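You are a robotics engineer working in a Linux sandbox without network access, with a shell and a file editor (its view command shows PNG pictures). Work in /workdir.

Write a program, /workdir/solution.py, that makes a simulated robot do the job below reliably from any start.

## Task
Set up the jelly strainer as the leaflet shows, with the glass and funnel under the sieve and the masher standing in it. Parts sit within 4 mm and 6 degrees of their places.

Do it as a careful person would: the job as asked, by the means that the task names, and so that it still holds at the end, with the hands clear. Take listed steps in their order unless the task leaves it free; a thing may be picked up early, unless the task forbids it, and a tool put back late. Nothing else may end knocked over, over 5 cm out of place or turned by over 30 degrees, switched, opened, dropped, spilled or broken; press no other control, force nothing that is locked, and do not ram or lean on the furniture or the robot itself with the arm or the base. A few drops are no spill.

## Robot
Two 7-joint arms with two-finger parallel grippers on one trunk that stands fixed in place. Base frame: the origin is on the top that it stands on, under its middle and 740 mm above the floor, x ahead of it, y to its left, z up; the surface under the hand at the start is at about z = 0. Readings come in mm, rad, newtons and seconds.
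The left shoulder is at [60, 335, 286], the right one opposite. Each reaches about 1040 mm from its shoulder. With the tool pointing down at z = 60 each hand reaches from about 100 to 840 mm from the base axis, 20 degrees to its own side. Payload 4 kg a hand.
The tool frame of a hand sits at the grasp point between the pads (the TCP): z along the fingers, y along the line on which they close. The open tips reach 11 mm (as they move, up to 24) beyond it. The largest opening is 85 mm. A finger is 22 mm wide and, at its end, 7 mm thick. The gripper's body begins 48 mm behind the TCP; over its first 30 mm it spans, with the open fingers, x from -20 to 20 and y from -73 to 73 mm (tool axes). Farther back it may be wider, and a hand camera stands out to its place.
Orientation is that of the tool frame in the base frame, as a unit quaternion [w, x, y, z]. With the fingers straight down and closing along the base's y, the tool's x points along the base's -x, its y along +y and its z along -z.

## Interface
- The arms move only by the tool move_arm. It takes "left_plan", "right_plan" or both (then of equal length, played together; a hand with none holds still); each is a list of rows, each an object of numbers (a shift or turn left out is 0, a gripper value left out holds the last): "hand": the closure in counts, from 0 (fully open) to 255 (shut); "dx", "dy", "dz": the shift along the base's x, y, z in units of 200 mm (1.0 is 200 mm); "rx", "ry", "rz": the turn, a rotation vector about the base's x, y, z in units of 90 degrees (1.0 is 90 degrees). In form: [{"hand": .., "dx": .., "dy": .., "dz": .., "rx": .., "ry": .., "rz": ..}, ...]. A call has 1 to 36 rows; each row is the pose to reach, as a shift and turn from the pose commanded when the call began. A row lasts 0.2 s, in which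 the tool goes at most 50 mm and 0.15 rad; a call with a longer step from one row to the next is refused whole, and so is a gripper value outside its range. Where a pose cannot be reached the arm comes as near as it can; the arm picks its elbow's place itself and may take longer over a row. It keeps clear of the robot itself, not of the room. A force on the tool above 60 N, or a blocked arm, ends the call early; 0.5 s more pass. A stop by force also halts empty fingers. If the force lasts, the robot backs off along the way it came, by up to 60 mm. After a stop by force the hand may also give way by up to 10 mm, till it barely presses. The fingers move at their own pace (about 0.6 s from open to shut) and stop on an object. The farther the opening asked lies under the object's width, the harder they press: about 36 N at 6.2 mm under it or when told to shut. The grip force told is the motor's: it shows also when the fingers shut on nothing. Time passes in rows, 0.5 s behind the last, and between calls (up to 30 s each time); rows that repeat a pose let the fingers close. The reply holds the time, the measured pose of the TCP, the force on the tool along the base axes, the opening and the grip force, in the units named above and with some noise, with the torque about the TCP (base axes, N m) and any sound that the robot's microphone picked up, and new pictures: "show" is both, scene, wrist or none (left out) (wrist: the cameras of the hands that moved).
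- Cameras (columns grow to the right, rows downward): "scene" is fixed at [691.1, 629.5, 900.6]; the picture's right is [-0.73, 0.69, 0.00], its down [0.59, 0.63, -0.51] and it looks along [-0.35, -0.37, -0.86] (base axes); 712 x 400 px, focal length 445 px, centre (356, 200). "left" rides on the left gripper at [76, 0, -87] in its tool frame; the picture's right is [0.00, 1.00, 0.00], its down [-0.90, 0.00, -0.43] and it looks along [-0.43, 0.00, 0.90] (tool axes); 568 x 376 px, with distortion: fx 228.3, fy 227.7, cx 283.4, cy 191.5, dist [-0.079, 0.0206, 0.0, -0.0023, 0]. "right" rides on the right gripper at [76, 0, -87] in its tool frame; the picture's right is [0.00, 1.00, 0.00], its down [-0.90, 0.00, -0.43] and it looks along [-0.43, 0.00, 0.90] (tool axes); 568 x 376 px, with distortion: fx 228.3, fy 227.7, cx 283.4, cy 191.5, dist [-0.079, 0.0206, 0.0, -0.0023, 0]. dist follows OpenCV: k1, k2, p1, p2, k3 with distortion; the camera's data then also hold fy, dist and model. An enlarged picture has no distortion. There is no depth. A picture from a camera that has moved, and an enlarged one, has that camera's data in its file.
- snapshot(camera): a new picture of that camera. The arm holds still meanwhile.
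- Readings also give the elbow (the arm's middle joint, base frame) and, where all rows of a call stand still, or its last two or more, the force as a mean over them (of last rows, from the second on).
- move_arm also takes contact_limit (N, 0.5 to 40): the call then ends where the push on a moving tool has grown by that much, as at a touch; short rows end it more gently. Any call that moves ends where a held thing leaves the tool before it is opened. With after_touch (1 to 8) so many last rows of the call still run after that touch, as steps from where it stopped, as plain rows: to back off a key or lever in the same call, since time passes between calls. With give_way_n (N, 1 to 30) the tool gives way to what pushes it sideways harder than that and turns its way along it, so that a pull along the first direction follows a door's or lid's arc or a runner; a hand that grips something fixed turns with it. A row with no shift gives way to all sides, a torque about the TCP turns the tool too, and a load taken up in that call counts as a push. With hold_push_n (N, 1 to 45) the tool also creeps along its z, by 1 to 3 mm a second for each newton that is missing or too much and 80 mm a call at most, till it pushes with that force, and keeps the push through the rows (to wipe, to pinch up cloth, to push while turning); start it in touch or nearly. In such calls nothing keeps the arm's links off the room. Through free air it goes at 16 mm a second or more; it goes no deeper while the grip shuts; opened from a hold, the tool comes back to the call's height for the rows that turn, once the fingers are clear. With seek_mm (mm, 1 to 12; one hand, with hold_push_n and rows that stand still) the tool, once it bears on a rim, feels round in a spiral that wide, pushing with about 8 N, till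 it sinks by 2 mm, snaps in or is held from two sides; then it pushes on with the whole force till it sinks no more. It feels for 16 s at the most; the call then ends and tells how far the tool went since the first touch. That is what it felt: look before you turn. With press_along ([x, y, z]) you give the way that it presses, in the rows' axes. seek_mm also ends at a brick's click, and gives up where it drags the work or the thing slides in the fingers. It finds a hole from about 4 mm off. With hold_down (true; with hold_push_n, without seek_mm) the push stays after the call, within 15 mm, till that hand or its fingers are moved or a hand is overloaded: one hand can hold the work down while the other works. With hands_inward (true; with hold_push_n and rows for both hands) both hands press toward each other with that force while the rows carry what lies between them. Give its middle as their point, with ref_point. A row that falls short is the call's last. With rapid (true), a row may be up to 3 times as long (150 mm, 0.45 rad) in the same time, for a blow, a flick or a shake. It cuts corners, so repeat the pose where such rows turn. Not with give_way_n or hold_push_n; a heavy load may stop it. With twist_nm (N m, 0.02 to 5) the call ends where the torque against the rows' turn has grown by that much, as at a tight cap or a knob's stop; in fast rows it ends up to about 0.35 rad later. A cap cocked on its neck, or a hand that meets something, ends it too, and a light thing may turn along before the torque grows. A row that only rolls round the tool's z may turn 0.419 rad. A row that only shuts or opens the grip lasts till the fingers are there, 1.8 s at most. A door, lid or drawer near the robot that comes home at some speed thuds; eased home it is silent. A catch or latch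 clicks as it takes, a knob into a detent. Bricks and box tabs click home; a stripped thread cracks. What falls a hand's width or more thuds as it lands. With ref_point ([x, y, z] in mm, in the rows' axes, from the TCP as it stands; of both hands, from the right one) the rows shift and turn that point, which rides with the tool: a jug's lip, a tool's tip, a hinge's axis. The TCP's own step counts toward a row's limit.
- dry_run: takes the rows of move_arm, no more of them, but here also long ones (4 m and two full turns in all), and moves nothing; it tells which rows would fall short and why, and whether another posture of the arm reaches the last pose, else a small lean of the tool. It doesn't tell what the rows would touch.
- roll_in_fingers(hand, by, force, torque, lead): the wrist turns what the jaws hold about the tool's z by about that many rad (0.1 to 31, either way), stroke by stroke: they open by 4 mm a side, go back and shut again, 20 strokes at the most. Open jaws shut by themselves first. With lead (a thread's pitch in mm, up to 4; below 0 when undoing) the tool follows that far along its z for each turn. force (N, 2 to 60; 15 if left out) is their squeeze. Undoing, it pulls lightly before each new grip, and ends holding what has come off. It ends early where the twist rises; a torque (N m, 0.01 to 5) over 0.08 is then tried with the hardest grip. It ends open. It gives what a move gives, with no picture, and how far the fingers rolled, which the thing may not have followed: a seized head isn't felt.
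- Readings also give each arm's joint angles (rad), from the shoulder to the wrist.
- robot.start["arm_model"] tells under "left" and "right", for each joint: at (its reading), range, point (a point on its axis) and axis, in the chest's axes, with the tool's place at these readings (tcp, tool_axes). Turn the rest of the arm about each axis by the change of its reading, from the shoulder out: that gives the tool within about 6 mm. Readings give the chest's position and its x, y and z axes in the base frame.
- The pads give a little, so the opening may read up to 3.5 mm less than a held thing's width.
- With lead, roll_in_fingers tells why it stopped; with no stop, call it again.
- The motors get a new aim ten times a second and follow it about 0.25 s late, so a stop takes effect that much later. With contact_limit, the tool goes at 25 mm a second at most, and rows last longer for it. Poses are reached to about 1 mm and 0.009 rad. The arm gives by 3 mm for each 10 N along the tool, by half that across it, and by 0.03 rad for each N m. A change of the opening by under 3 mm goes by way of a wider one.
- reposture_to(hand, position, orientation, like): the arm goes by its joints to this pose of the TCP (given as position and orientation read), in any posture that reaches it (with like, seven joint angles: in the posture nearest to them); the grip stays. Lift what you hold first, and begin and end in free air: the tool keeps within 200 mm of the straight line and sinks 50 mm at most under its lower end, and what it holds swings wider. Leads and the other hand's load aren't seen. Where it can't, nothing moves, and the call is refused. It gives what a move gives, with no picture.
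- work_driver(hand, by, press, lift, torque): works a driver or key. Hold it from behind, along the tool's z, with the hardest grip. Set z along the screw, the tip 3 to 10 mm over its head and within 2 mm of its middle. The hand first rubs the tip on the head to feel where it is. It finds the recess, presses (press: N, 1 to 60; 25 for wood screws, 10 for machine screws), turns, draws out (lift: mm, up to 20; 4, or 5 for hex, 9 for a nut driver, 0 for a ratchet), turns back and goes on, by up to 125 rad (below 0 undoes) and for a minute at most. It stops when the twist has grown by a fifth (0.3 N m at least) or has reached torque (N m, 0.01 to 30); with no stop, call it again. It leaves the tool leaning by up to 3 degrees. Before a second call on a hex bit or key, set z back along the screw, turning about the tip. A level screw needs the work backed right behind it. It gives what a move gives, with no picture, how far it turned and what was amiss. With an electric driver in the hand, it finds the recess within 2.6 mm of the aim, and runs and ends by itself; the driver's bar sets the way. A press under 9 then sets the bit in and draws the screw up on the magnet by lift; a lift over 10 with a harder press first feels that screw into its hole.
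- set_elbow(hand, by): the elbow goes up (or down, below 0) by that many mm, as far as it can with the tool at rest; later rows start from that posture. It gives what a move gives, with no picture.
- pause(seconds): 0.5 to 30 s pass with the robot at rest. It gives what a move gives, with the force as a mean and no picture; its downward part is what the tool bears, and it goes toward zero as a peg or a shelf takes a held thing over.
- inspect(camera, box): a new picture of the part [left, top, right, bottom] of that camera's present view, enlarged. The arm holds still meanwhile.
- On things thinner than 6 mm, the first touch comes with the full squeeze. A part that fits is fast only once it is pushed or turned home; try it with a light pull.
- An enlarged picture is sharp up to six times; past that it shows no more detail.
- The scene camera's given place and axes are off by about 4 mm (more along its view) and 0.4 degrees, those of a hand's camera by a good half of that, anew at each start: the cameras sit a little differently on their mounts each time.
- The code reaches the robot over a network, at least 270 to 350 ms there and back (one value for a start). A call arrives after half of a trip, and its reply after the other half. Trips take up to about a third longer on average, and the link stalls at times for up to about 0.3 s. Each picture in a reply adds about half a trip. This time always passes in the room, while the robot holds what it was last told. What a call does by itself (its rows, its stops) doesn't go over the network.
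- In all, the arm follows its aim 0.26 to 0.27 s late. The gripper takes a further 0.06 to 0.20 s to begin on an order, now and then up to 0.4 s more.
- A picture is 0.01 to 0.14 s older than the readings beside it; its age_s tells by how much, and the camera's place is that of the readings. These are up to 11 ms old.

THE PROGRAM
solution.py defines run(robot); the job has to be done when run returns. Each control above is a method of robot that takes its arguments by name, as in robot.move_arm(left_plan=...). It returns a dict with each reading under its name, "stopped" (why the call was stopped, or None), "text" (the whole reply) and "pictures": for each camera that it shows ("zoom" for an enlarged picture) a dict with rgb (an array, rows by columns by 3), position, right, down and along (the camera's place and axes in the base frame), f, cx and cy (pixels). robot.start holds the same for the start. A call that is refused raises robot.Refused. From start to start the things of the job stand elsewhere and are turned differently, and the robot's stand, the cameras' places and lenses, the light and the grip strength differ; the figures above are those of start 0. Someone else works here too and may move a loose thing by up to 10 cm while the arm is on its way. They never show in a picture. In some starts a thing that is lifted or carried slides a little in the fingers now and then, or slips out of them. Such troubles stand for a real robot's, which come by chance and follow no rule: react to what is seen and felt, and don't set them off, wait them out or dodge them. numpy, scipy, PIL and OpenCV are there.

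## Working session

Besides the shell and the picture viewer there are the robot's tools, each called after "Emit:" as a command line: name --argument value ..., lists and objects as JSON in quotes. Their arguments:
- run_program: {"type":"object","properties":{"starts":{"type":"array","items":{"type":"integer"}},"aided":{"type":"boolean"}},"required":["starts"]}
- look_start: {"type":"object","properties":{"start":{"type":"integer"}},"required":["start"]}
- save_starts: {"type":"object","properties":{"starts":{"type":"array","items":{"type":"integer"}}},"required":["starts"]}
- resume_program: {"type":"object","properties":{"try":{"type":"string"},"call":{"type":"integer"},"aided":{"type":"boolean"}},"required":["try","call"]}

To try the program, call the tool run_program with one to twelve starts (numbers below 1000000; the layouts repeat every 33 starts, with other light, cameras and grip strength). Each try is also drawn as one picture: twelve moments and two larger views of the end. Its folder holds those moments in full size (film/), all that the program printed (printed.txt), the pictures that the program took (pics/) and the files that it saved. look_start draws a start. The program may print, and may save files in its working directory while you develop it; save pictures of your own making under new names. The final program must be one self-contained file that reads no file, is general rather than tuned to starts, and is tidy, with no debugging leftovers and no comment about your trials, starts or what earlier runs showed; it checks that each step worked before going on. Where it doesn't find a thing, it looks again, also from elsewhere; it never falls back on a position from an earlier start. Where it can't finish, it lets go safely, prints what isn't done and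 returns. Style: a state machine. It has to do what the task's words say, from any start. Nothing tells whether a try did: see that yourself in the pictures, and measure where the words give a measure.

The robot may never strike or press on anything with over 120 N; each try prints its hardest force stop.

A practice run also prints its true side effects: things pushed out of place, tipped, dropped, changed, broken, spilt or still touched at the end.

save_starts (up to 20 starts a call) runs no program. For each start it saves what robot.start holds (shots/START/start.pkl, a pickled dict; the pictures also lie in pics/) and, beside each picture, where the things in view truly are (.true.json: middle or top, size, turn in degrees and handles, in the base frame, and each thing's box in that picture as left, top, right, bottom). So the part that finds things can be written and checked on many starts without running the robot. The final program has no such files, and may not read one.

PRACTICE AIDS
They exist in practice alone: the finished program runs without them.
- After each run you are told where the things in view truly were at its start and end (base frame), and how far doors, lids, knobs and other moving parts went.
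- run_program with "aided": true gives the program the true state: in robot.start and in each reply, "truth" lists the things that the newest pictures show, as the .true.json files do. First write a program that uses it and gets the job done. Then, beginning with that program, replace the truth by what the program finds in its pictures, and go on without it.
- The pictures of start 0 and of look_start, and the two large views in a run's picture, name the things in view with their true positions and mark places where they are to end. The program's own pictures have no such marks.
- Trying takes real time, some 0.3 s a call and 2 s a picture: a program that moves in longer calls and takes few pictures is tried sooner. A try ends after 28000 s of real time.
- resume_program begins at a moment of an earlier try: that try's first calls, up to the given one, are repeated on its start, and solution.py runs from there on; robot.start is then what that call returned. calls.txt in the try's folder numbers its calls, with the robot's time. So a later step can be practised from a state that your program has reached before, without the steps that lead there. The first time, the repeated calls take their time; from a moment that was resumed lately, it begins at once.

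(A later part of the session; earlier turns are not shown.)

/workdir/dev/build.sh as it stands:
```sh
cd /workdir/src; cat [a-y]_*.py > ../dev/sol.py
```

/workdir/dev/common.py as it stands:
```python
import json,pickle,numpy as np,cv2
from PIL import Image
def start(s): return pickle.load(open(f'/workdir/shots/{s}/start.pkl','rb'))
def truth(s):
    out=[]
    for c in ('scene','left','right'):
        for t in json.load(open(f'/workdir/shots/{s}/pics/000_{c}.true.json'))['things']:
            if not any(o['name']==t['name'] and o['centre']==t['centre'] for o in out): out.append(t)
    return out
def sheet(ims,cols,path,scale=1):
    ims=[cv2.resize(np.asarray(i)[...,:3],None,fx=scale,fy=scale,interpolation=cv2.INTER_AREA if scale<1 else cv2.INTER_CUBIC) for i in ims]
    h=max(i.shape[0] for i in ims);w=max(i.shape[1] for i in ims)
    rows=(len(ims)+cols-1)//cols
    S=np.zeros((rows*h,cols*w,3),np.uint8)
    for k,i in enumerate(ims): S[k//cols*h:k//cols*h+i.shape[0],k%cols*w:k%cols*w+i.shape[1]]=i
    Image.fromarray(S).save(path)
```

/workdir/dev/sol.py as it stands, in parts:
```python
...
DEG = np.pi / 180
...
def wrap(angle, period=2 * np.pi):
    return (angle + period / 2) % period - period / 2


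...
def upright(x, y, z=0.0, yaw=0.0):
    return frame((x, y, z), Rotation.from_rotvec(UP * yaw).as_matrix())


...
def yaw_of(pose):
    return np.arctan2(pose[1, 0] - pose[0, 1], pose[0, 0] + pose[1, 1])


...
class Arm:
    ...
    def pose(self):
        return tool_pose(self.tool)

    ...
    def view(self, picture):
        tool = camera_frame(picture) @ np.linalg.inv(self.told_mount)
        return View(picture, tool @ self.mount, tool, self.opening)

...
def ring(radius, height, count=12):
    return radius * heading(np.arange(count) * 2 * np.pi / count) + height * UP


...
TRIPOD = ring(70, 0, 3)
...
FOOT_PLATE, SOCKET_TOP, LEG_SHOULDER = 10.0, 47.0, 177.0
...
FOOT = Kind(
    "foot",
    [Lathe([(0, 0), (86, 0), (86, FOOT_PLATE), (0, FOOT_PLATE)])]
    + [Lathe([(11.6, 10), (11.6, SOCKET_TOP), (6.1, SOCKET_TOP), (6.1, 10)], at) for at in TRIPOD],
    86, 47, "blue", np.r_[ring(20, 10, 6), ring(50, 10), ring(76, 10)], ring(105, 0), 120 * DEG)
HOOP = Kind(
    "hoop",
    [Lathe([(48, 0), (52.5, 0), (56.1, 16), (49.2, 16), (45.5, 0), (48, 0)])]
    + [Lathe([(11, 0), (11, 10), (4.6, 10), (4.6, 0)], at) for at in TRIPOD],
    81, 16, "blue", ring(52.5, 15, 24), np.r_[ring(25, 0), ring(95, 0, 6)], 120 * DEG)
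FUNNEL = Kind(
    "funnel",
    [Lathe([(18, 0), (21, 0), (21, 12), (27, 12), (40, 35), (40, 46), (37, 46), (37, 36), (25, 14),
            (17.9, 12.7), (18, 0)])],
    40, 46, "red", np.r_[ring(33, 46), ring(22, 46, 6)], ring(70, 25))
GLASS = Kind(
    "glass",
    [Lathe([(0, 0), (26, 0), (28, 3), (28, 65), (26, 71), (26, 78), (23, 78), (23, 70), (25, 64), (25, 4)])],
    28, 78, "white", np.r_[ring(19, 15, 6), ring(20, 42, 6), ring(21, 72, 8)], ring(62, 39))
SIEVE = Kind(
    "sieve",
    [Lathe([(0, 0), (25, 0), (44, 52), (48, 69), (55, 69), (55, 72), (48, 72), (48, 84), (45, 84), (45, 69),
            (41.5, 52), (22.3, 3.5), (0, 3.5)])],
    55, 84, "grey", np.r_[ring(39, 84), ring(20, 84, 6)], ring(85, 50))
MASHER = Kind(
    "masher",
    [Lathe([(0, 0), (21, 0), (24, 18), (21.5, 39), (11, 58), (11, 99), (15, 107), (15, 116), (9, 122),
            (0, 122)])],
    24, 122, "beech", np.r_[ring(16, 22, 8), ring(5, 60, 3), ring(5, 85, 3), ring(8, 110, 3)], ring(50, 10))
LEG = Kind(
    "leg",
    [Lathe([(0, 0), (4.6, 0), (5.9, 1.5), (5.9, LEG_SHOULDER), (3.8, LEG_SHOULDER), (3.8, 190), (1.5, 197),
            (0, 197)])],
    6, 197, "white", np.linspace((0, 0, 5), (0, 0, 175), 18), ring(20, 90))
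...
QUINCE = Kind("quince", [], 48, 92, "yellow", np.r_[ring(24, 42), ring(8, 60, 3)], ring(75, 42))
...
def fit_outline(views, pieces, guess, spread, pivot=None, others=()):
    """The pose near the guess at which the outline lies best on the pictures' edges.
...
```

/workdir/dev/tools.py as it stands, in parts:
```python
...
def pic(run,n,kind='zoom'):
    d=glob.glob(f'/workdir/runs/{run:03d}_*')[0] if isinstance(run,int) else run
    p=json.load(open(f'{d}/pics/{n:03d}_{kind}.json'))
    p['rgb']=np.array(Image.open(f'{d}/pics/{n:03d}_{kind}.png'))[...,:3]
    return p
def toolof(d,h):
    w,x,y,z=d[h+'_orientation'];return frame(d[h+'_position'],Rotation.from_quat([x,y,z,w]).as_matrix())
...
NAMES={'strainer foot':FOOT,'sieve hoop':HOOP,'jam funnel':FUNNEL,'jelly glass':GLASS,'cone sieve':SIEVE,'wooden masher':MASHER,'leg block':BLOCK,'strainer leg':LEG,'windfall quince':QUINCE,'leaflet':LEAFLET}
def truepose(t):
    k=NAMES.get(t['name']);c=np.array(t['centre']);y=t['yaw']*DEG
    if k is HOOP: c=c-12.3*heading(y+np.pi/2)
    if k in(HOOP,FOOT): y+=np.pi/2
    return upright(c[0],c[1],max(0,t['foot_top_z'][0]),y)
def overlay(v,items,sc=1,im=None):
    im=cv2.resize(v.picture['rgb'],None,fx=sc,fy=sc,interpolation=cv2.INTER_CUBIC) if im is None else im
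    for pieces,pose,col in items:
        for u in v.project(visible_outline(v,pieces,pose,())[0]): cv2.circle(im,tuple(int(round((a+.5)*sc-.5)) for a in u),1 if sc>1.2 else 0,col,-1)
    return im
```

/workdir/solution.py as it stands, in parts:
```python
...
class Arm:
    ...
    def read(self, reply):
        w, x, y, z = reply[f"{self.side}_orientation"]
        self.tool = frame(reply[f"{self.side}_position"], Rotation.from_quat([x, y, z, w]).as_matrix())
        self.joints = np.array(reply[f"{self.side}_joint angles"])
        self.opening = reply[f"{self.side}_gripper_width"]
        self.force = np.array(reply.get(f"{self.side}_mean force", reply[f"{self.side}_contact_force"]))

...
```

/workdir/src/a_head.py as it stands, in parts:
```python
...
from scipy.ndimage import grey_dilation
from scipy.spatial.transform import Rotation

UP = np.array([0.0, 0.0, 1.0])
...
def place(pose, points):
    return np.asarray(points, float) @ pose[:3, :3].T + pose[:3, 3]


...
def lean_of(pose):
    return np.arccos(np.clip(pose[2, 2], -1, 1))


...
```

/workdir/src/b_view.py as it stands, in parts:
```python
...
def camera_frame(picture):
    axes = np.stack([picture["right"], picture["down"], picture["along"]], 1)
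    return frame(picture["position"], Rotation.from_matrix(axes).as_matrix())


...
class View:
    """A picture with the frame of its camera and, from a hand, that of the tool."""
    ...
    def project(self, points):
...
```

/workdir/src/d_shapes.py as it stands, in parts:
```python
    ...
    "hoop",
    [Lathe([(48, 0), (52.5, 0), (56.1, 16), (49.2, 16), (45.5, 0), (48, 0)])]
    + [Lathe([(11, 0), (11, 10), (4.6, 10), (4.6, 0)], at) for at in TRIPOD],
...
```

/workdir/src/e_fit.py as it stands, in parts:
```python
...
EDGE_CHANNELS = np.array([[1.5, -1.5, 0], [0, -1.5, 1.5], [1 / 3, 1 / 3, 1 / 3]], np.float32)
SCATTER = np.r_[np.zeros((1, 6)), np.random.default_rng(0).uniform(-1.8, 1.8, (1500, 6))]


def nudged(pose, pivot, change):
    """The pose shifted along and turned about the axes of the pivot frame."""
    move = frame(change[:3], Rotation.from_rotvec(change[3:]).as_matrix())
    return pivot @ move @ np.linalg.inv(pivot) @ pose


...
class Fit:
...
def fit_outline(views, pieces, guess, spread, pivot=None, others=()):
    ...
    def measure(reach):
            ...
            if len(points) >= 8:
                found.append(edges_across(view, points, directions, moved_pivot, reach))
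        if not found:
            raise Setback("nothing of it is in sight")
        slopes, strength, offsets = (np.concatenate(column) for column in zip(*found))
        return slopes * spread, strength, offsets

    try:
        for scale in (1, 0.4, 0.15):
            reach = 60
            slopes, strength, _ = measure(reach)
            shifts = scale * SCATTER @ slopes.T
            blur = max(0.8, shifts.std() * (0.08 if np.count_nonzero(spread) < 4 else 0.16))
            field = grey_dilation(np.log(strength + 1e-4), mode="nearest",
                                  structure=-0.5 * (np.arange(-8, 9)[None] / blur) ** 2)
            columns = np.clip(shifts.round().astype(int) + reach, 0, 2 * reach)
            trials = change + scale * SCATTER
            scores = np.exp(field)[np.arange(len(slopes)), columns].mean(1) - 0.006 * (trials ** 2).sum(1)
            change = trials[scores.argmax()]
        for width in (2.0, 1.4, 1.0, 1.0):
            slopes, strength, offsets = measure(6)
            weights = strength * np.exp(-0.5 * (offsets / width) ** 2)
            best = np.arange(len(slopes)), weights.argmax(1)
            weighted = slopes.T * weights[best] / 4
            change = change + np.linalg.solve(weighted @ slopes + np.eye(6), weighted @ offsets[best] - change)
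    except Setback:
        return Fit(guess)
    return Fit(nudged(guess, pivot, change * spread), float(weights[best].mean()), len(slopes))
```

View /workdir/start0/pics/000_scene.png

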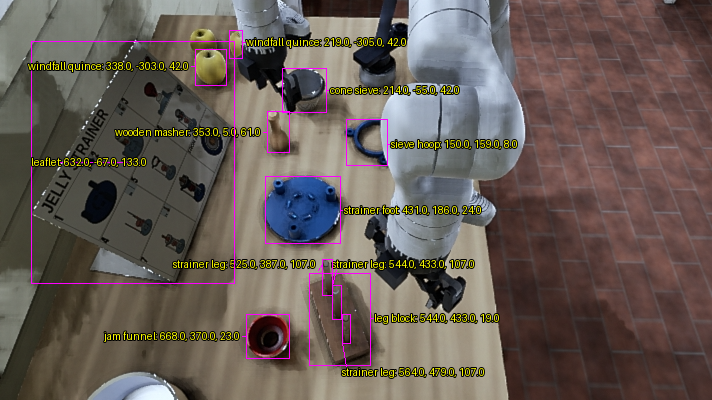

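```bash
cd /workdir && cat dev/w1.py; cd dev; python -c "
from tools import *
for s in range(33):
    d=start(s);T=truth(s)
    o={}
    for t in T:
        if t['name'] in NAMES and NAMES[t['name']] not in (LEG,QUINCE):
            p=truepose(t);o[NAMES[t['name']].name[:4]]=(int(p[0,3]),int(p[1,3]))
    print(s,' '.join(f'{k}{v[0]},{v[1]}' for k,v in sorted(o.items())),'L',np.array(d['left_position']).round(),'R',np.array(d['right_position']).round())
"; ls ../v ../runs ../runs/007_start0
```

```text
from common import *
from sol import *
np.set_printoptions(precision=2,suppress=True,linewidth=150)
xs,ys=np.arange(120,560,5),np.arange(-1000,1001,5);G=table_grid(xs,ys);ims=[]
for s in range(33):
    d=start(s);best=np.full(G.shape[:2],-9.);o=[]
    for h in('left','right'):
        p=d['pictures'][h];w,x,y,z=d[h+'_orientation']
        v=View(p,camera_frame(p),frame(d[h+'_position'],Rotation.from_quat([x,y,z,w]).as_matrix()),85)
        c=v.table_colour();o.append(c);px=v.project(G);col=v.sample(v.colour,px)-c
        warm=col[...,0]
        best=np.maximum(best,np.where(v.sample(v.unhidden,px)>.5,warm,-9))
    if s<8:print(s,*o)
    im=cv2.applyColorMap(np.clip((best+.2)*255/.3,0,255).astype(np.uint8),cv2.COLORMAP_JET)[...,::-1].copy();im[best<-5]=0;im[0]=255;ims.append(im)
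ims.append(cv2.resize((p['rgb']*(.5+.5*v.unhidden[...,None])+60*(1-v.unhidden[...,None])*[1,0,0]).astype(np.uint8)[200:],(284,88)))
sheet(ims,4,'../v/a.png')
0 foot431,186 funn668,370 glas272,352 hoop162,159 leaf632,-67 leg 544,433 mash353,5 siev214,-55 L [489. 526. 328.] R [370.  68. 241.]
1 foot363,84 funn200,315 glas428,304 hoop163,-132 leaf635,137 leg 312,270 mash94,79 siev383,-205 L [454. 513. 320.] R [376.  14. 267.]
2 foot170,110 funn-41,257 glas4,124 hoop9,-158 leaf511,12 leg 286,315 mash338,-51 siev266,-255 L [342. 307. 364.] R [374.  43. 312.]
3 foot265,-291 funn299,58 hoop193,-562 leaf644,-267 mash455,-174 siev440,-592 L [374. 335. 276.] R [ 431. -617.  276.]
4 foot298,-90 funn185,217 glas267,59 hoop87,-192 leaf584,-174 leg 391,119 mash401,-297 siev246,-389 L [537.  81. 326.] R [ 431. -331.  287.]
5 foot297,344 funn453,434 glas630,487 hoop153,180 leaf638,25 leg 492,256 mash491,103 siev285,-10 L [496. 540. 317.] R [376.   9. 322.]
6 foot309,323 funn503,195 glas599,134 hoop101,172 leaf702,-6 leg 599,367 mash428,96 siev332,-12 L [438. 612. 310.] R [376.  20. 291.]
7 foot241,59 funn230,332 glas312,198 hoop185,-148 leaf632,39 leg 410,244 mash407,-85 siev271,-305 L [371. 272. 370.] R [ 440. -134.  331.]
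8 foot230,-27 funn69,186 glas381,-55 hoop224,-307 leaf650,-31 leg 292,236 mash451,57 siev417,-224 L [426. 172. 362.] R [ 460. -290.  299.]
9 foot229,105 funn160,411 glas458,85 hoop150,-152 leaf651,117 leg 319,304 mash287,-94 siev293,-317 L [386. 250. 310.] R [374. -37. 304.]
10 foot251,190 funn126,466 glas202,339 hoop207,-76 leaf626,309 leg 432,353 mash416,77 siev528,9 L [370. 506. 320.] R [370.  66. 241.]
11 foot212,165 funn106,454 glas239,356 hoop148,-89 leaf598,204 leg 358,374 mash370,213 siev372,-77 L [363. 552. 329.] R [372.  55. 269.]
12 foot277,119 funn148,423 glas205,263 hoop143,-117 leaf646,151 leg 363,331 mash459,228 siev324,-226 L [450. 530. 269.] R [372.  57. 304.]
13 foot357,-112 funn220,139 glas433,56 hoop106,-175 leaf623,-138 leg 340,110 mash426,-280 siev247,-353 L [542.  38. 280.] R [ 431. -331.  262.]
14 foot293,324 funn494,210 glas461,475 hoop145,101 leaf673,1 leg 619,317 mash370,114 siev262,-20 L [420. 558. 282.] R [376.  13. 316.]
15 foot247,100 funn186,433 glas230,278 hoop220,-85 leaf498,120 leg 322,318 mash255,-241 siev387,-206 L [513. 463. 333.] R [376. -24. 360.]
16 foot212,93 funn391,136 glas167,267 hoop146,-154 leaf606,210 leg 383,303 mash428,-66 siev316,-267 L [473. 430. 283.] R [376. -18. 325.]
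17 foot395,272 funn405,489 glas524,199 hoop127,135 leaf620,-24 leg 609,387 mash402,30 siev254,-20 L [438. 598. 262.] R [376.  -3. 350.]
18 foot378,287 funn442,130 glas560,599 hoop164,165 leaf705,16 leg 616,267 mash327,109 siev386,-116 L [355. 517. 346.] R [371.  62. 307.]
19 foot233,9 funn213,335 glas56,162 hoop218,-247 leaf617,81 leg 352,206 mash446,3 siev425,-222 L [473. 267. 304.] R [ 438. -141.  278.]
20 foot216,300 funn138,509 glas409,361 hoop155,80 leaf613,235 leg 356,551 mash416,194 siev384,5 L [415. 498. 338.] R [452.  86. 274.]
21 foot265,-62 funn93,186 glas399,163 hoop54,-155 leaf591,44 leg 217,206 mash443,-83 siev276,-287 L [419. 188. 356.] R [ 490. -235.  264.]
22 foot385,260 funn479,610 glas467,64 hoop129,152 leaf683,6 leg 649,289 mash294,13 siev219,-116 L [464. 422. 295.] R [376.   0. 342.]
23 foot233,-41 funn41,221 glas437,-79 hoop226,-225 leaf651,-18 leg 354,157 mash393,-378 siev199,-462 L [460.  17. 371.] R [ 438. -458.  332.]
24 foot376,2 funn34,200 glas149,70 hoop134,-147 leaf623,-102 leg 271,196 mash367,-146 siev303,-324 L [438. 142. 305.] R [ 423. -180.  315.]
25 foot330,306 funn454,541 glas347,493 hoop269,110 leaf597,-45 leg 607,372 mash179,233 siev194,-74 L [371. 506. 342.] R [374.  42. 354.]
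26 foot207,19 funn192,242 glas379,23 hoop233,-189 leaf629,-24 leg 398,170 mash395,-134 siev250,-405 L [494. 226. 316.] R [ 432. -158.  323.]
27 foot196,60 funn199,240 glas359,37 hoop209,-191 leaf646,-23 leg 404,230 mash342,-146 siev188,-359 L [423. 181. 358.] R [ 494. -227.  287.]
28 foot416,111 funn538,601 glas297,429 hoop152,209 leaf691,78 leg 620,252 mash341,295 siev311,-85 L [456. 589. 319.] R [375.  24. 298.]
29 foot295,9 funn202,255 glas95,50 hoop209,-204 leaf596,41 leg 355,211 mash350,-147 siev433,-303 L [445. 116. 288.] R [ 479. -257.  302.]
30 foot242,-8 funn8,188 glas245,153 hoop195,-198 leaf587,-53 leg 359,218 mash395,-203 siev368,-382 L [442. 126. 301.] R [ 495. -224.  286.]
31 foot311,336 funn511,474 glas403,201 hoop131,104 leaf680,-5 leg 645,281 mash444,43 siev264,-14 L [497. 565. 262.] R [376.  17. 318.]
32 foot258,2 funn211,309 glas71,91 hoop251,-188 leaf573,-30 leg 361,193 mash399,-254 siev213,-378 L [427. 171. 316.] R [ 465. -282.  303.]
../runs:
003_start10
004_start7
005_start10
006_start7
007_start0
007_start2
007_start3
008_start3

../runs/007_start0:
calls.txt
film
film.png
pics
printed.txt
solution.py
views.pkl

../v:
a.png
b.png
scenes0.png
scenes1.png
scenes2.png
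```

```bash
cd /workdir/dev && cat > g1.py <<'E'
from tools import *
T={}
for t in truth(7):
    if t['name'] in NAMES: T.setdefault(NAMES[t['name']],[]).append(truepose(t))
ims=[]
for k,ns in ((FOOT,(16,19,21,24)),(HOOP,(29,32)),(SIEVE,(37,40)),(MASHER,(45,48)),(LEG,(55,57)),(GLASS,(63,65)),(FUNNEL,(70,73))):
    for n in ns:
        p=pic(4,n);v=View(p,camera_frame(p));items=[]
        for g in T[k]:
            t=time.time();f=fit_outline([v],k.pieces,g@upright(3,-2,0,.05),(4,4,0,0,0,.1 if k.period else 0))
            print(k.name,n,f.pose[:3,3]-g[:3,3],round(wrap(yaw_of(f.pose)-yaw_of(g))/DEG,1),round(f.match,2),f.points,round(time.time()-t,2),np.round(p['position']),round(p['f']))
            items.append((k.pieces,f.pose,(0,255,0)))
        ims.append(overlay(v,items))
sheet(ims,4,'../v/a.png',0.8)
E
python g1.py
```

```text
foot 16 [-0.02  0.23  0.  ] -0.1 0.67 234 0.15 [318.  61. 289.] 512
foot 19 [1.44 0.43 0.  ] -0.1 0.55 239 0.08 [241. 136. 218.] 390
foot 21 [1.24 1.82 0.  ] -0.0 0.76 238 0.07 [166.  59. 288.] 508
foot 24 [-0.19  1.93  0.  ] -0.1 0.61 238 0.12 [203.  -6. 218.] 390
hoop 29 [2.21 0.99 0.  ] 0.3 0.38 354 0.15 [186. -60. 152.] 347
hoop 32 [ 0.13 -1.05  0.  ] 0.4 0.51 370 0.1 [ 260. -134.  203.] 448
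sieve 37 [0.77 0.79 0.  ] 2.9 0.52 306 0.08 [ 270. -228.  221.] 475
sieve 40 [-0.82  0.83  0.  ] 2.9 0.52 317 0.09 [ 346. -304.  272.] 597
masher 45 [1.07 1.14 0.  ] 2.9 0.47 189 0.05 [406.  -8. 258.] 586
masher 48 [-0.    0.12  0.  ] 2.9 0.52 179 0.04 [483. -83. 309.] 728
leg 55 [-0.55 -1.07  0.  ] 2.9 0.52 81 0.02 [410. 168. 341.] 353
leg 55 [ 0.28 -1.51  0.  ] 2.9 0.75 69 0.02 [410. 168. 341.] 353
leg 55 [ 0.08 -1.94  0.  ] 2.9 0.75 50 0.02 [410. 168. 341.] 353
leg 57 [ 0.76 -0.91  0.  ] 2.9 0.6 69 0.03 [486. 242. 391.] 432
leg 57 [ 1.52 -0.94  0.  ] 2.9 0.72 61 0.02 [486. 242. 391.] 432
leg 57 [ 1.34 -1.11  0.  ] 2.9 0.65 73 0.03 [486. 242. 391.] 432
glass 63 [-0.36  1.5   0.  ] 2.9 0.47 229 0.06 [254. 245. 214.] 660
glass 65 [-0.8   0.13  0.  ] 2.9 0.48 235 0.06 [262. 140. 264.] 831
funnel 70 [-0.76 -1.19  0.  ] 2.9 0.53 317 0.13 [229. 256. 226.] 706
funnel 73 [ 1.16 -0.74  0.  ] 2.9 0.6 315 0.08 [305. 330. 275.] 854
```

View /workdir/v/a.png

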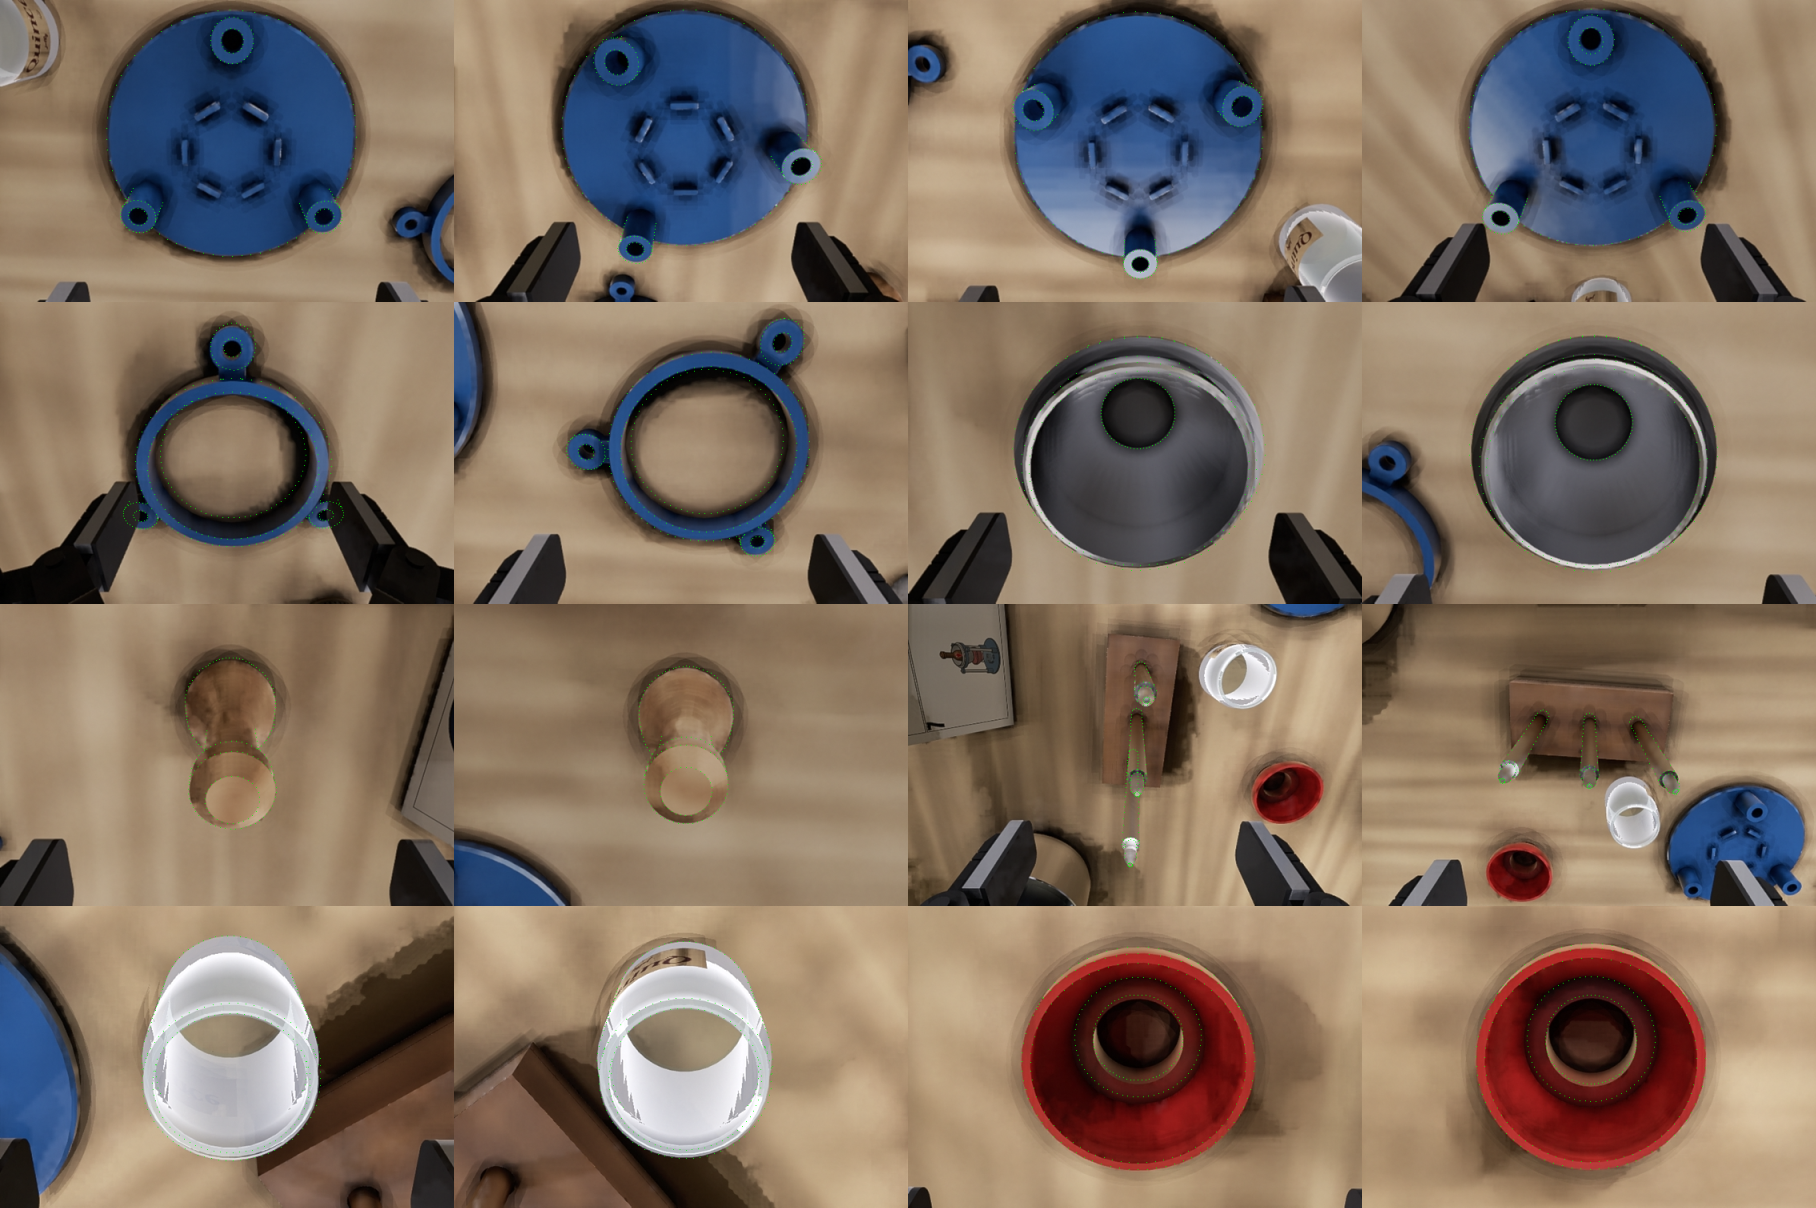

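```bash
cd /workdir && cat >> src/e_fit.py <<'E'


def calibrate(views, mount, guess):
    """The camera's true mount and the foot's pose, from views of the foot from several sides."""
    fits = [fit_outline([view], FOOT.pieces, guess, (4, 4, 3, 0.01, 0.01, 0.03)) for view in views]
    marks = np.r_[TRIPOD + SOCKET_TOP * UP, ring(60, FOOT_PLATE, 3) * (-1, -1, 1)]
    seen = [view.project(place(fit.pose, marks)) for view, fit in zip(views, fits)]
    spread = np.array([3, 3, 3, 0.006, 0.006, 0.006, 30, 30, 0.3])

    def unpack(values):
        x, y, yaw = (values * spread)[6:]
        return nudged(mount, mount, (values * spread)[:6]), guess @ upright(x, y, 0, yaw)

    def misses(values):
        trial_mount, foot = unpack(values)
        pixels = [View(view.picture, view.tool @ trial_mount).project(place(foot, marks)) for view in views]
        return np.r_[np.ravel(np.subtract(pixels, seen)), 0.2 * values]

    solution = least_squares(misses, np.zeros(9))
    return unpack(solution.x) + (np.sqrt(np.mean(solution.fun ** 2)),)
E
sed -i 's/^from scipy.spatial.transform/from scipy.optimize import least_squares\nfrom scipy.spatial.transform/' src/a_head.py; sh dev/build.sh; cd dev; grep -n "" ../runs/004_start7/calls.txt | sed -n '1,80p' | cut -c1-70 | paste - - - ; cat > g2.py <<'E'
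from tools import *
T={}
for t in truth(7):
    if t['name'] in NAMES: T.setdefault(NAMES[t['name']],[]).append(truepose(t))
d=start(7);M=np.linalg.inv(toolof(d,'right'))@camera_frame(d['pictures']['right'])
def V(n,m=M):
    p=pic(4,n);tool=camera_frame(p)@np.linalg.inv(M);return View(p,tool@m,tool,85)
for ns in((16,19,21,24),(16,19),(19,21),(21,24),(16,21),(16,19,21)):
    m,f,rms=calibrate([V(n) for n in ns],M,T[FOOT][0])
    D=np.linalg.inv(M)@m
    print(ns,D[:3,3],Rotation.from_matrix(D[:3,:3]).as_rotvec()/DEG,f[:3,3]-T[FOOT][0][:3,3],rms)
m,f,rms=calibrate([V(n) for n in (16,19,21,24)],M,T[FOOT][0])
ims=[]
for k,ns in ((FOOT,(16,19,21,24)),(HOOP,(29,32)),(SIEVE,(37,40)),(MASHER,(45,48))):
    for n in ns:
        v=V(n,m);g=T[k][0]
        f=fit_outline([v],k.pieces,g@upright(3,-2,0,.05),(4,4,0,0,0,.1 if k.period else 0))
        f6=fit_outline([v],k.pieces,g@upright(3,-2,0,.05),(4,4,4,.05,.05,.1 if k.period else 0))
        print(k.name,n,f.pose[:3,3]-g[:3,3],round(f.match,2),f6.pose[:3,3]-g[:3,3],round(lean_of(f6.pose)/DEG,1),round(f6.match,2))
        if n in(19,29,32,37):ims.append(overlay(v,[(k.pieces,f.pose,(0,255,0))],1.6))
sheet(ims,2,'../v/a.png')
E
python g2.py
```

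```text
1:1 6.2 s move_arm	2:2 8.7 s move_arm	3:3 9.2 s inspect
4:4 13.4 s move_arm	5:5 16.6 s move_arm	6:6 19.6 s move_arm
7:7 20.3 s inspect	8:8 20.8 s inspect	9:9 21.3 s inspect
10:10 21.8 s inspect	11:11 24.9 s move_arm	12:12 27.5 s move_arm
13:13 28.0 s inspect	14:14 31.4 s move_arm	15:15 32.0 s inspect
16:16 35.5 s move_arm	17:17 36.1 s inspect	18:18 38.7 s move_arm
19:19 39.2 s inspect	20:20 41.8 s move_arm	21:21 46.5 s move_arm
22:22 48.9 s move_arm	23:23 49.4 s inspect	24:24 52.9 s move_arm
25:25 53.4 s inspect	26:26 55.2 s move_arm	27:27 58.5 s move_arm
28:28 60.1 s move_arm	29:29 60.6 s inspect	30:30 64.1 s move_arm
31:31 64.6 s inspect	32:32 66.0 s move_arm	33:33 69.3 s move_arm
34:34 70.7 s move_arm	35:35 71.2 s inspect	36:36 74.7 s move_arm
37:37 75.2 s inspect	38:38 81.0 s move_arm	39:39 82.2 s move_arm
40:40 85.5 s move_arm	41:41 86.8 s move_arm	42:42 87.3 s inspect
43:43 90.7 s move_arm	44:44 91.2 s inspect	45:45 92.5 s move_arm
46:46 95.7 s move_arm	47:47 100.0 s move_arm	48:48 100.5 s inspect
49:49 104.0 s move_arm	50:50 104.5 s inspect	51:51 106.3 s move_arm
52:52 108.4 s move_arm	53:53 110.5 s move_arm	54:54 111.0 s inspect
55:55 114.5 s move_arm	56:56 115.0 s inspect	
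(16, 19, 21, 24) [-1.35  0.35 -1.81] [ 0.1   0.12 -0.03] [0.56 1.   0.  ] 0.17883049152710434
(16, 19) [-0.88 -0.05 -2.02] [-0.    0.02  0.03] [0.59 1.   0.  ] 0.07875099000973095
(19, 21) [-0.57  0.28 -1.91] [ 0.09 -0.05 -0.  ] [0.62 1.   0.  ] 0.09577686696200362
(21, 24) [-1.63  0.72 -1.6 ] [0.19 0.15 0.1 ] [0.64 0.97 0.  ] 0.0599993166018658
(16, 21) [-1.35  0.14 -1.8 ] [0.06 0.1  0.08] [0.66 1.04 0.  ] 0.08341220343617105
(16, 19, 21) [-0.67  0.05 -1.93] [ 0.04 -0.02  0.  ] [0.65 1.03 0.  ] 0.10852966382032038
foot 16 [0.65 1.03 0.  ] 0.87 [-1.25 -0.5   2.35] 3.4 0.43
foot 19 [0.47 0.93 0.  ] 0.85 [ 0.58  0.87 -0.26] 0.3 0.86
foot 21 [0.66 1.04 0.  ] 0.9 [ 1.4   0.86 -0.89] 0.7 0.69
foot 24 [0.45 0.99 0.  ] 0.79 [ 1.08  1.92 -1.18] 1.1 0.67
hoop 29 [0.69 0.12 0.  ] 0.75 [ 0.69  0.05 -0.3 ] 0.3 0.79
hoop 32 [ 0.55 -0.21  0.  ] 0.76 [ 0.61 -0.15  0.12] 0.9 0.47
sieve 37 [-0.24  1.34  0.  ] 0.8 [-0.21  1.31 -0.4 ] 0.1 0.84
sieve 40 [-0.2   1.52  0.  ] 0.74 [-0.45  1.7  -0.83] 0.2 0.82
masher 45 [0.13 0.94 0.  ] 0.63 [0.25 9.31 0.31] 4.0 0.53
masher 48 [0.11 1.   0.  ] 0.66 [-0.34  1.25 -0.65] 0.2 0.71
```

View /workdir/v/a.png

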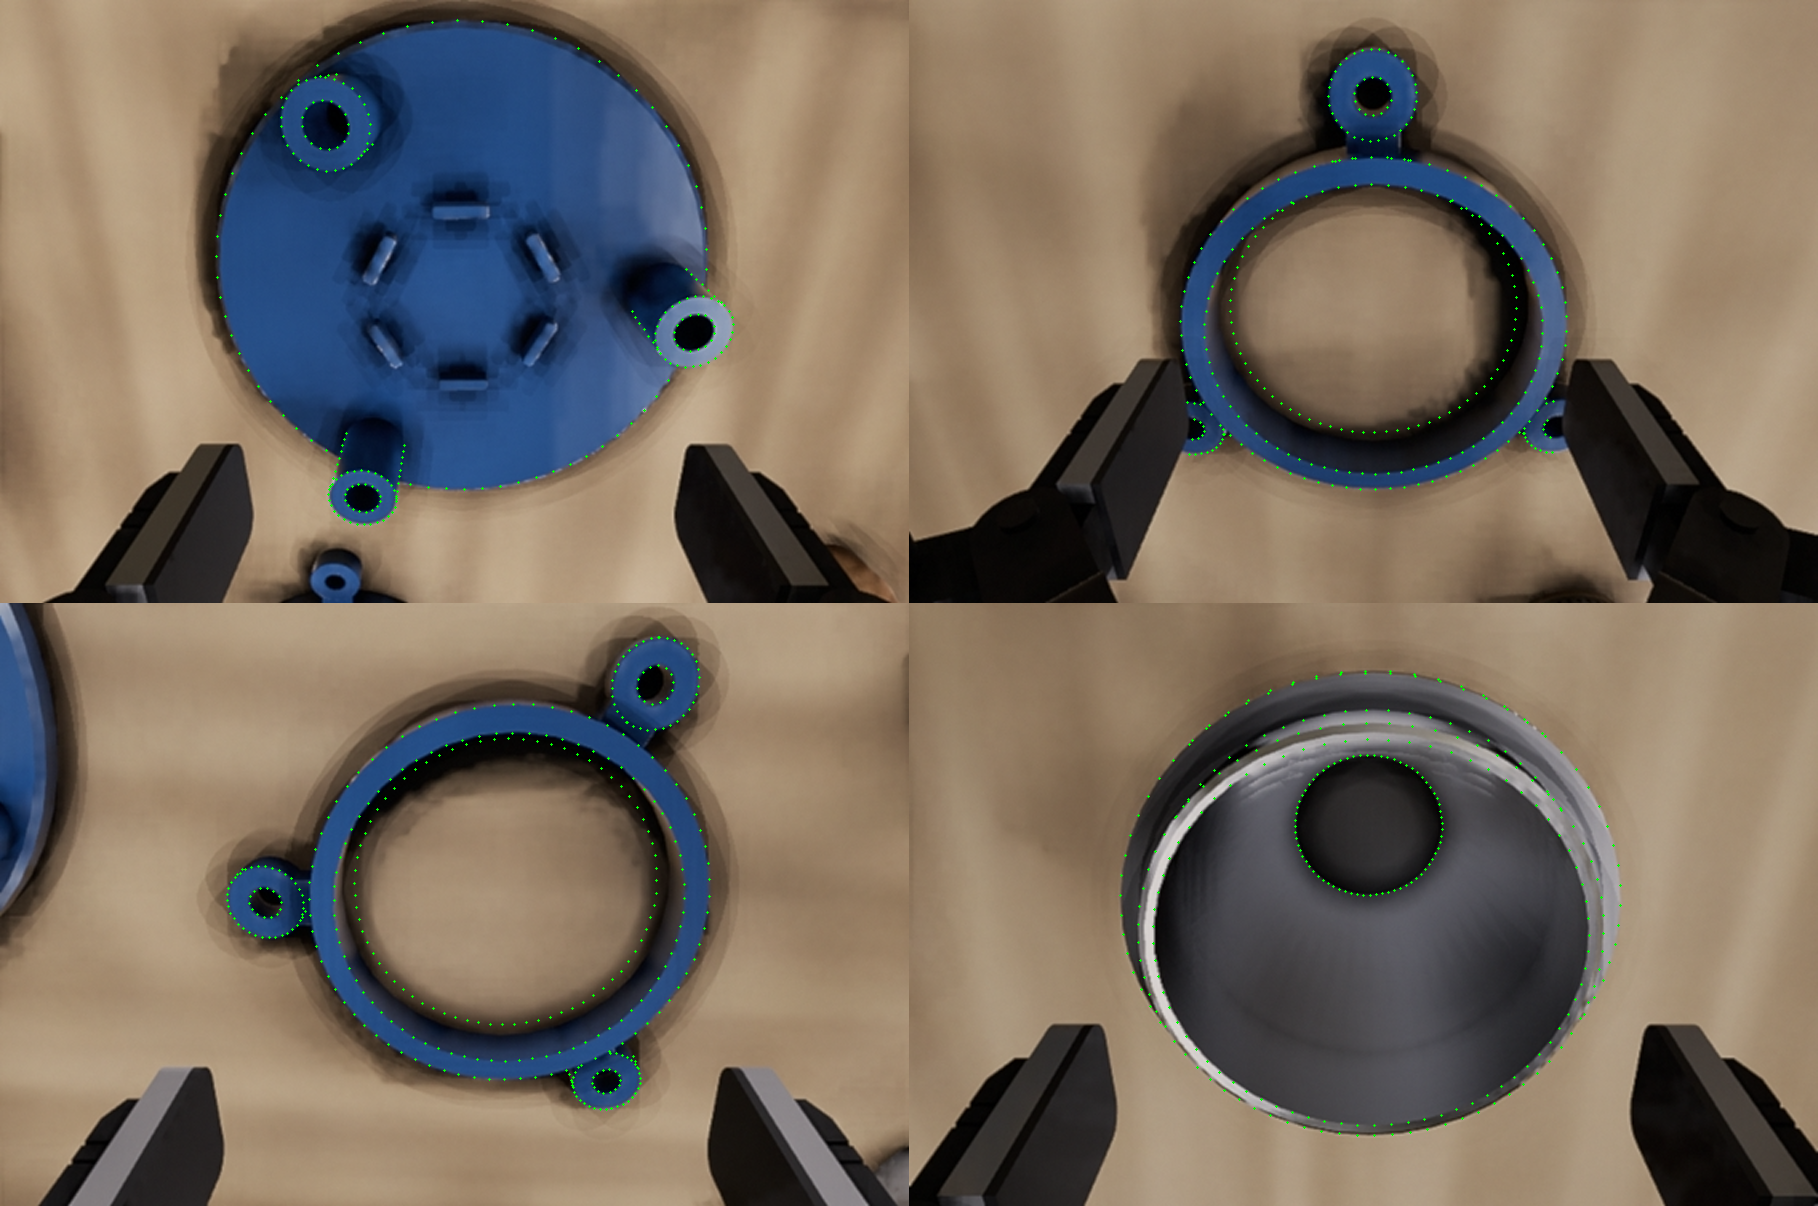

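```bash
cd /workdir && python - <<'E'
import re
p='src/e_fit.py';s=open(p).read()
s=s.replace("SCATTER = np.r_[np.zeros((1, 6)), np.random.default_rng(0).uniform(-1.8, 1.8, (1500, 6))]\n","")
a=s.index("    try:\n        for scale in");b=s.index("        for width in")
s=s[:a]+'''    dice, reach = np.random.default_rng(0), 70
    trials = dice.uniform(-1.8, 1.8, (300 * np.count_nonzero(spread), 6)) * (spread > 0)
    trials *= np.linspace(0, 1, len(trials))[:, None] ** 0.25
    try:
        for blur in (4.0, 2.0, 1.0):
            slopes, strength, _ = measure(reach)
            blur = np.clip(0.15 * (trials @ slopes.T).std(), 0.8, blur)
            field = np.exp(grey_dilation(np.log(strength + 1e-4), mode="nearest",
                                         structure=-0.5 * (np.arange(-10, 11)[None] / blur) ** 2))
            for _ in range(np.count_nonzero(spread) - 1):
                columns = np.clip(((trials - change) @ slopes.T).round().astype(int) + reach, 0, 2 * reach)
                scores = field[np.arange(len(slopes)), columns].mean(1) - 0.006 * (trials ** 2).sum(1)
                elite = trials[np.argsort(-scores)[:len(trials) // 20]]
                a, b, c = elite[dice.integers(len(elite), size=(3, len(trials) - len(elite)))]
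                trials = np.r_[elite, a + dice.uniform(0, 0.9, (len(a), 1)) * (b - c)]
            change = elite[0]
'''+s[b:]
open(p,'w').write(s)
p='src/d_shapes.py';s=open(p).read()
s=s.replace("[(48, 0), (52.5, 0), (56.1, 16), (49.2, 16), (45.5, 0), (48, 0)]","[(52, 0), (56, 0), (56, 16), (49, 16), (49, 0), (52, 0)]")
open(p,'w').write(s)
E
sh dev/build.sh; cd dev; python g2.py | tail -10; grep -v '^\.' ../runs/005_start10/printed.txt | cut -c1-200 | head -50; sed -n '/^def run/,$p' ../runs/005_start10/solution.py
```

```text
foot 16 [0.65 1.03 0.  ] 0.88 [ 0.7   1.08 -0.12] 0.2 0.89
foot 19 [0.47 0.93 0.  ] 0.85 [ 0.59  0.87 -0.27] 0.3 0.86
foot 21 [0.66 1.04 0.  ] 0.9 [0.67 1.04 0.17] 0.1 0.9
foot 24 [0.45 0.99 0.  ] 0.79 [0.58 1.03 0.04] 0.3 0.81
hoop 29 [0.72 0.15 0.  ] 0.82 [ 0.72  0.14 -0.08] 0.2 0.83
hoop 32 [ 0.56 -0.22  0.  ] 0.83 [ 0.6  -0.22  0.13] 0.2 0.83
sieve 37 [-0.24  1.34  0.  ] 0.8 [-0.21  1.31 -0.4 ] 0.1 0.84
sieve 40 [-0.19  1.52  0.  ] 0.74 [-0.45  1.71 -0.81] 0.2 0.82
masher 45 [0.13 0.94 0.  ] 0.63 [ 0.2   0.27 -0.96] 0.1 0.68
masher 48 [0.11 1.   0.  ] 0.66 [-0.34  1.25 -0.65] 0.2 0.71
left to [369.6 506.5 330. ] at [369.3, 506.5, 329.6] None [-0.003, 0.117, 0.593, 1.679, -0.066, 1.367, -2.534]
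left to [444. 402. 330.] at [442.9, 403.1, 330.5] None [0.81, 0.511, 1.574, 1.597, -0.51, 1.545, -3.063]
weigh 35.5 0.0 [0.2, 1.0, -0.1] [-0.03, -0.02, -0.03]
left to [444. 402. 175.] at [444.9, 401.4, 174.6] None [0.7, 0.723, 1.428, 1.92, -0.773, 1.218, -2.834]
grip 255 12.0 30.1 [-0.1, -0.1, 0.7] [0.0, 0.04, 0.0]
left to [444. 402. 225.] at [444.1, 402.2, 224.4] None [0.752, 0.682, 1.538, 1.836, -0.703, 1.342, -2.875]
weigh 12.0 29.7 [-0.4, 0.0, -0.4] [-0.01, 0.01, -0.03]
zoom left [146, 57, 420, 330] 1.30 times; it has an f, cx and cy of its own
left to [444. 402. 448.] at [443.7, 401.9, 447.5] None [0.71, 0.557, 1.759, 1.222, -0.599, 1.963, -3.014]
left to [230. 620. 448.] at [229.3, 620.2, 447.5] None [0.227, 0.223, 1.639, 1.377, -0.23, 1.773, -2.473]
zoom scene [35, 0, 276, 160] 2.50 times; it has an f, cx and cy of its own
zoom scene [141, 115, 195, 168] 7.55 times; it has an f, cx and cy of its own
refused [np.float64(93.25211783029658), 0, np.float64(191.29437722679754), np.float64(-26.97209197436038)] -26 is not a number from 0 to 400
refused [np.float64(3.3769386327184066), 0, np.float64(260.3950912493589), np.float64(-34.235958740205774)] -34 is not a number from 0 to 400
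left to [444. 402. 448.] at [444.2, 402.3, 447.3] None [0.71, 0.55, 1.744, 1.22, -0.59, 1.957, -3.023]
left to [444. 402. 220.] at [442.6, 401.6, 219.3] None [0.757, 0.737, 1.593, 1.852, -0.754, 1.377, -2.819]
left to [444. 402. 176.] at [444.7, 401.4, 176.5] None [0.707, 0.726, 1.44, 1.92, -0.775, 1.223, -2.831]
grip 150 34.8 0.1 [0.8, -0.7, 0.3] [0.05, 0.02, 0.02]
left to [444. 402. 330.] at [444.5, 401.6, 331.5] None [0.798, 0.642, 1.737, 1.592, -0.635, 1.649, -2.922]
left to [450. 600. 400.] at [448.7, 600.1, 398.4] None [0.045, 0.637, 1.435, 1.101, -0.665, 1.868, -2.707]
right to [370.2  65.8 330. ] at [370.6, 64.9, 330.6] None [0.885, 0.464, -0.03, 1.176, 0.014, 1.499, 2.229]
right to [416.  77. 330.] at [417.2, 76.0, 330.4] None [0.833, 0.567, -0.028, 1.005, 0.016, 1.567, 2.285]
weigh 65.4 0.1 [0.3, -0.4, 0.3] [0.01, -0.04, 0.02]
right to [416.  77. 105.] at [416.4, 78.9, 105.3] None [0.841, 0.745, -0.017, 1.438, 0.016, 0.96, 2.278]
grip 255 29.2 29.7 [-1.1, -0.5, -0.6] [0.02, 0.02, 0.01]
right to [416.  77. 155.] at [415.4, 78.5, 155.8] None [0.85, 0.679, -0.003, 1.384, 0.003, 1.079, 2.286]
weigh 29.2 29.8 [0.6, 0.1, -1.2] [0.01, -0.01, 0.02]
zoom right [176, 105, 383, 311] 1.76 times; it has an f, cx and cy of its own
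right to [416.  77. 424.] at [415.9, 78.6, 423.2] None [0.848, 0.623, -0.012, 0.606, 0.009, 1.913, 2.286]
right to [300. 100. 424.] at [299.5, 100.4, 424.0] None [1.056, 0.457, -0.012, 0.888, 0.007, 1.794, 2.077]
zoom scene [353, 1, 431, 79] 5.13 times; it has an f, cx and cy of its own
right to [416.  77. 424.] at [416.1, 77.4, 423.6] None [0.846, 0.62, -0.009, 0.611, 0.005, 1.911, 2.29]
right to [416.  77. 150.] at [417.9, 78.4, 149.8] None [0.85, 0.688, 0.0, 1.386, 0.0, 1.066, 2.292]
right to [416.  77. 106.] at [415.8, 76.1, 105.7] None [0.843, 0.738, -0.01, 1.449, 0.01, 0.953, 2.285]
grip 60 64.7 0.1 [-0.2, 0.9, -0.7] [-0.04, -0.02, 0.02]
right to [416.  77. 330.] at [416.6, 78.2, 330.3] None [0.852, 0.571, 0.003, 1.0, -0.002, 1.569, 2.293]
right to [416.  77. 330.] at [416.8, 78.1, 330.0] None [0.852, 0.571, 0.003, 1.0, -0.002, 1.571, 2.293]
right to [528. -38. 330.] at [529.1, -38.8, 329.7] None [0.555, 0.6, 0.003, 0.951, -0.003, 1.59, 2.59]
weigh 28.2 0.1 [-0.6, -0.6, 0.4] [-0.01, -0.04, -0.03]
right to [528. -38.  90.] at [528.8, -39.2, 90.4] None [0.557, 0.784, 0.007, 1.412, -0.005, 0.946, 2.592]
grip 255 11.1 30.0 [-0.8, -0.8, 0.0] [0.02, 0.0, 0.0]
right to [528. -38. 140.] at [527.6, -37.6, 139.6] None [0.569, 0.717, 0.019, 1.363, -0.012, 1.059, 2.594]
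weigh 11.1 30.1 [-0.4, -0.2, -0.4] [-0.06, -0.04, -0.01]
zoom right [248, 105, 447, 307] 1.76 times; it has an f, cx and cy of its own
right to [528. -38. 428.] at [528.4, -39.4, 428.0] None [0.553, 0.672, 0.0, 0.497, 0.002, 1.972, 2.588]
right to [300.  53. 428.] at [299.1, 53.6, 426.8] None [0.974, 0.349, -0.065, 1.047, 0.024, 1.747, 2.112]
zoom scene [353, 1, 431, 79] 5.13 times; it has an f, cx and cy of its own
right to [528. -38. 428.] at [529.0, -38.9, 429.1] None [0.559, 0.675, 0.014, 0.489, -0.007, 1.977, 2.592]
right to [528. -38. 135.] at [527.4, -38.9, 135.1] None [0.56, 0.723, 0.007, 1.372, -0.003, 1.047, 2.588]
right to [528. -38.  91.] at [528.4, -37.3, 94.0] None [0.564, 0.777, 0.017, 1.415, -0.017, 0.946, 2.601]
def run(robot):
    b=B(robot);rec(b)
    up=np.array([0,0,1.])
    hoop=np.array([202,-87,0.])+Rz(151)@[0,-12,0];sieve=np.array([528,9,0.]);masher=np.array([416,77,0.])
    glass=np.array([202,339,0.]);leg=np.array([444,402,0.])
    def show(h,P,R,zc,zg,rad,c0,off=np.zeros(3),S=np.array([230,620,380.])):
        b.move(h,b.p[h]*[1,1,0]+up*330)
        b.move(h,P+off+up*330,R,hand=c0,show='wrist');rec(b)
        weigh(b,h)
        b.move(h,P+off+up*zg,step=25,show='wrist');rec(b)
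        grip(b,h,255)
        b.move(h,P+off+up*(zg+50),step=10,show='wrist');rec(b)
        weigh(b,h)
        zoom(b,h,P+up*(50+zc),rad)
        b.move(h,P+off+up*(380+zg-zc),step=25);rec(b)
        b.move(h,S+off+up*(zg-zc),step=25,show='wrist');rec(b)
        zoom(b,'scene',S,rad)
        if rad>100:
            zoom(b,'scene',S-up*90,25)
            zoom(b,'scene',S+up*90,40)
            zoom(b,'scene',S+up*150,100)
        b.move(h,P+off+up*(380+zg-zc),step=25);rec(b)
        b.move(h,P+off+up*(zg+45),step=25);rec(b)
        b.move(h,P+off+up*(zg+1),step=5,contact_limit=10);rec(b)
        grip(b,h,c0)
        b.move(h,P+off+up*330,step=25);rec(b)
    show('left',leg,Rz(40)@DOWN,107,175,105,150)
    b.move('left',[450,600,400])
    show('right',masher,DOWN,61,105,70,60,S=np.array([300,100,380.]))
    show('right',sieve,DOWN,42,90,70,170,off=np.array([0,-47,0]),S=np.array([300,100,380.]))
    R=Rz(151-180)@DOWN
    show('right',hoop,R,8,26,80,170,off=Rz(151)@[0,-51,0],S=np.array([250,150,380.]))
    for c in range(0,256,30): grip(b,'left',c)
    print(b.last['text'])
```

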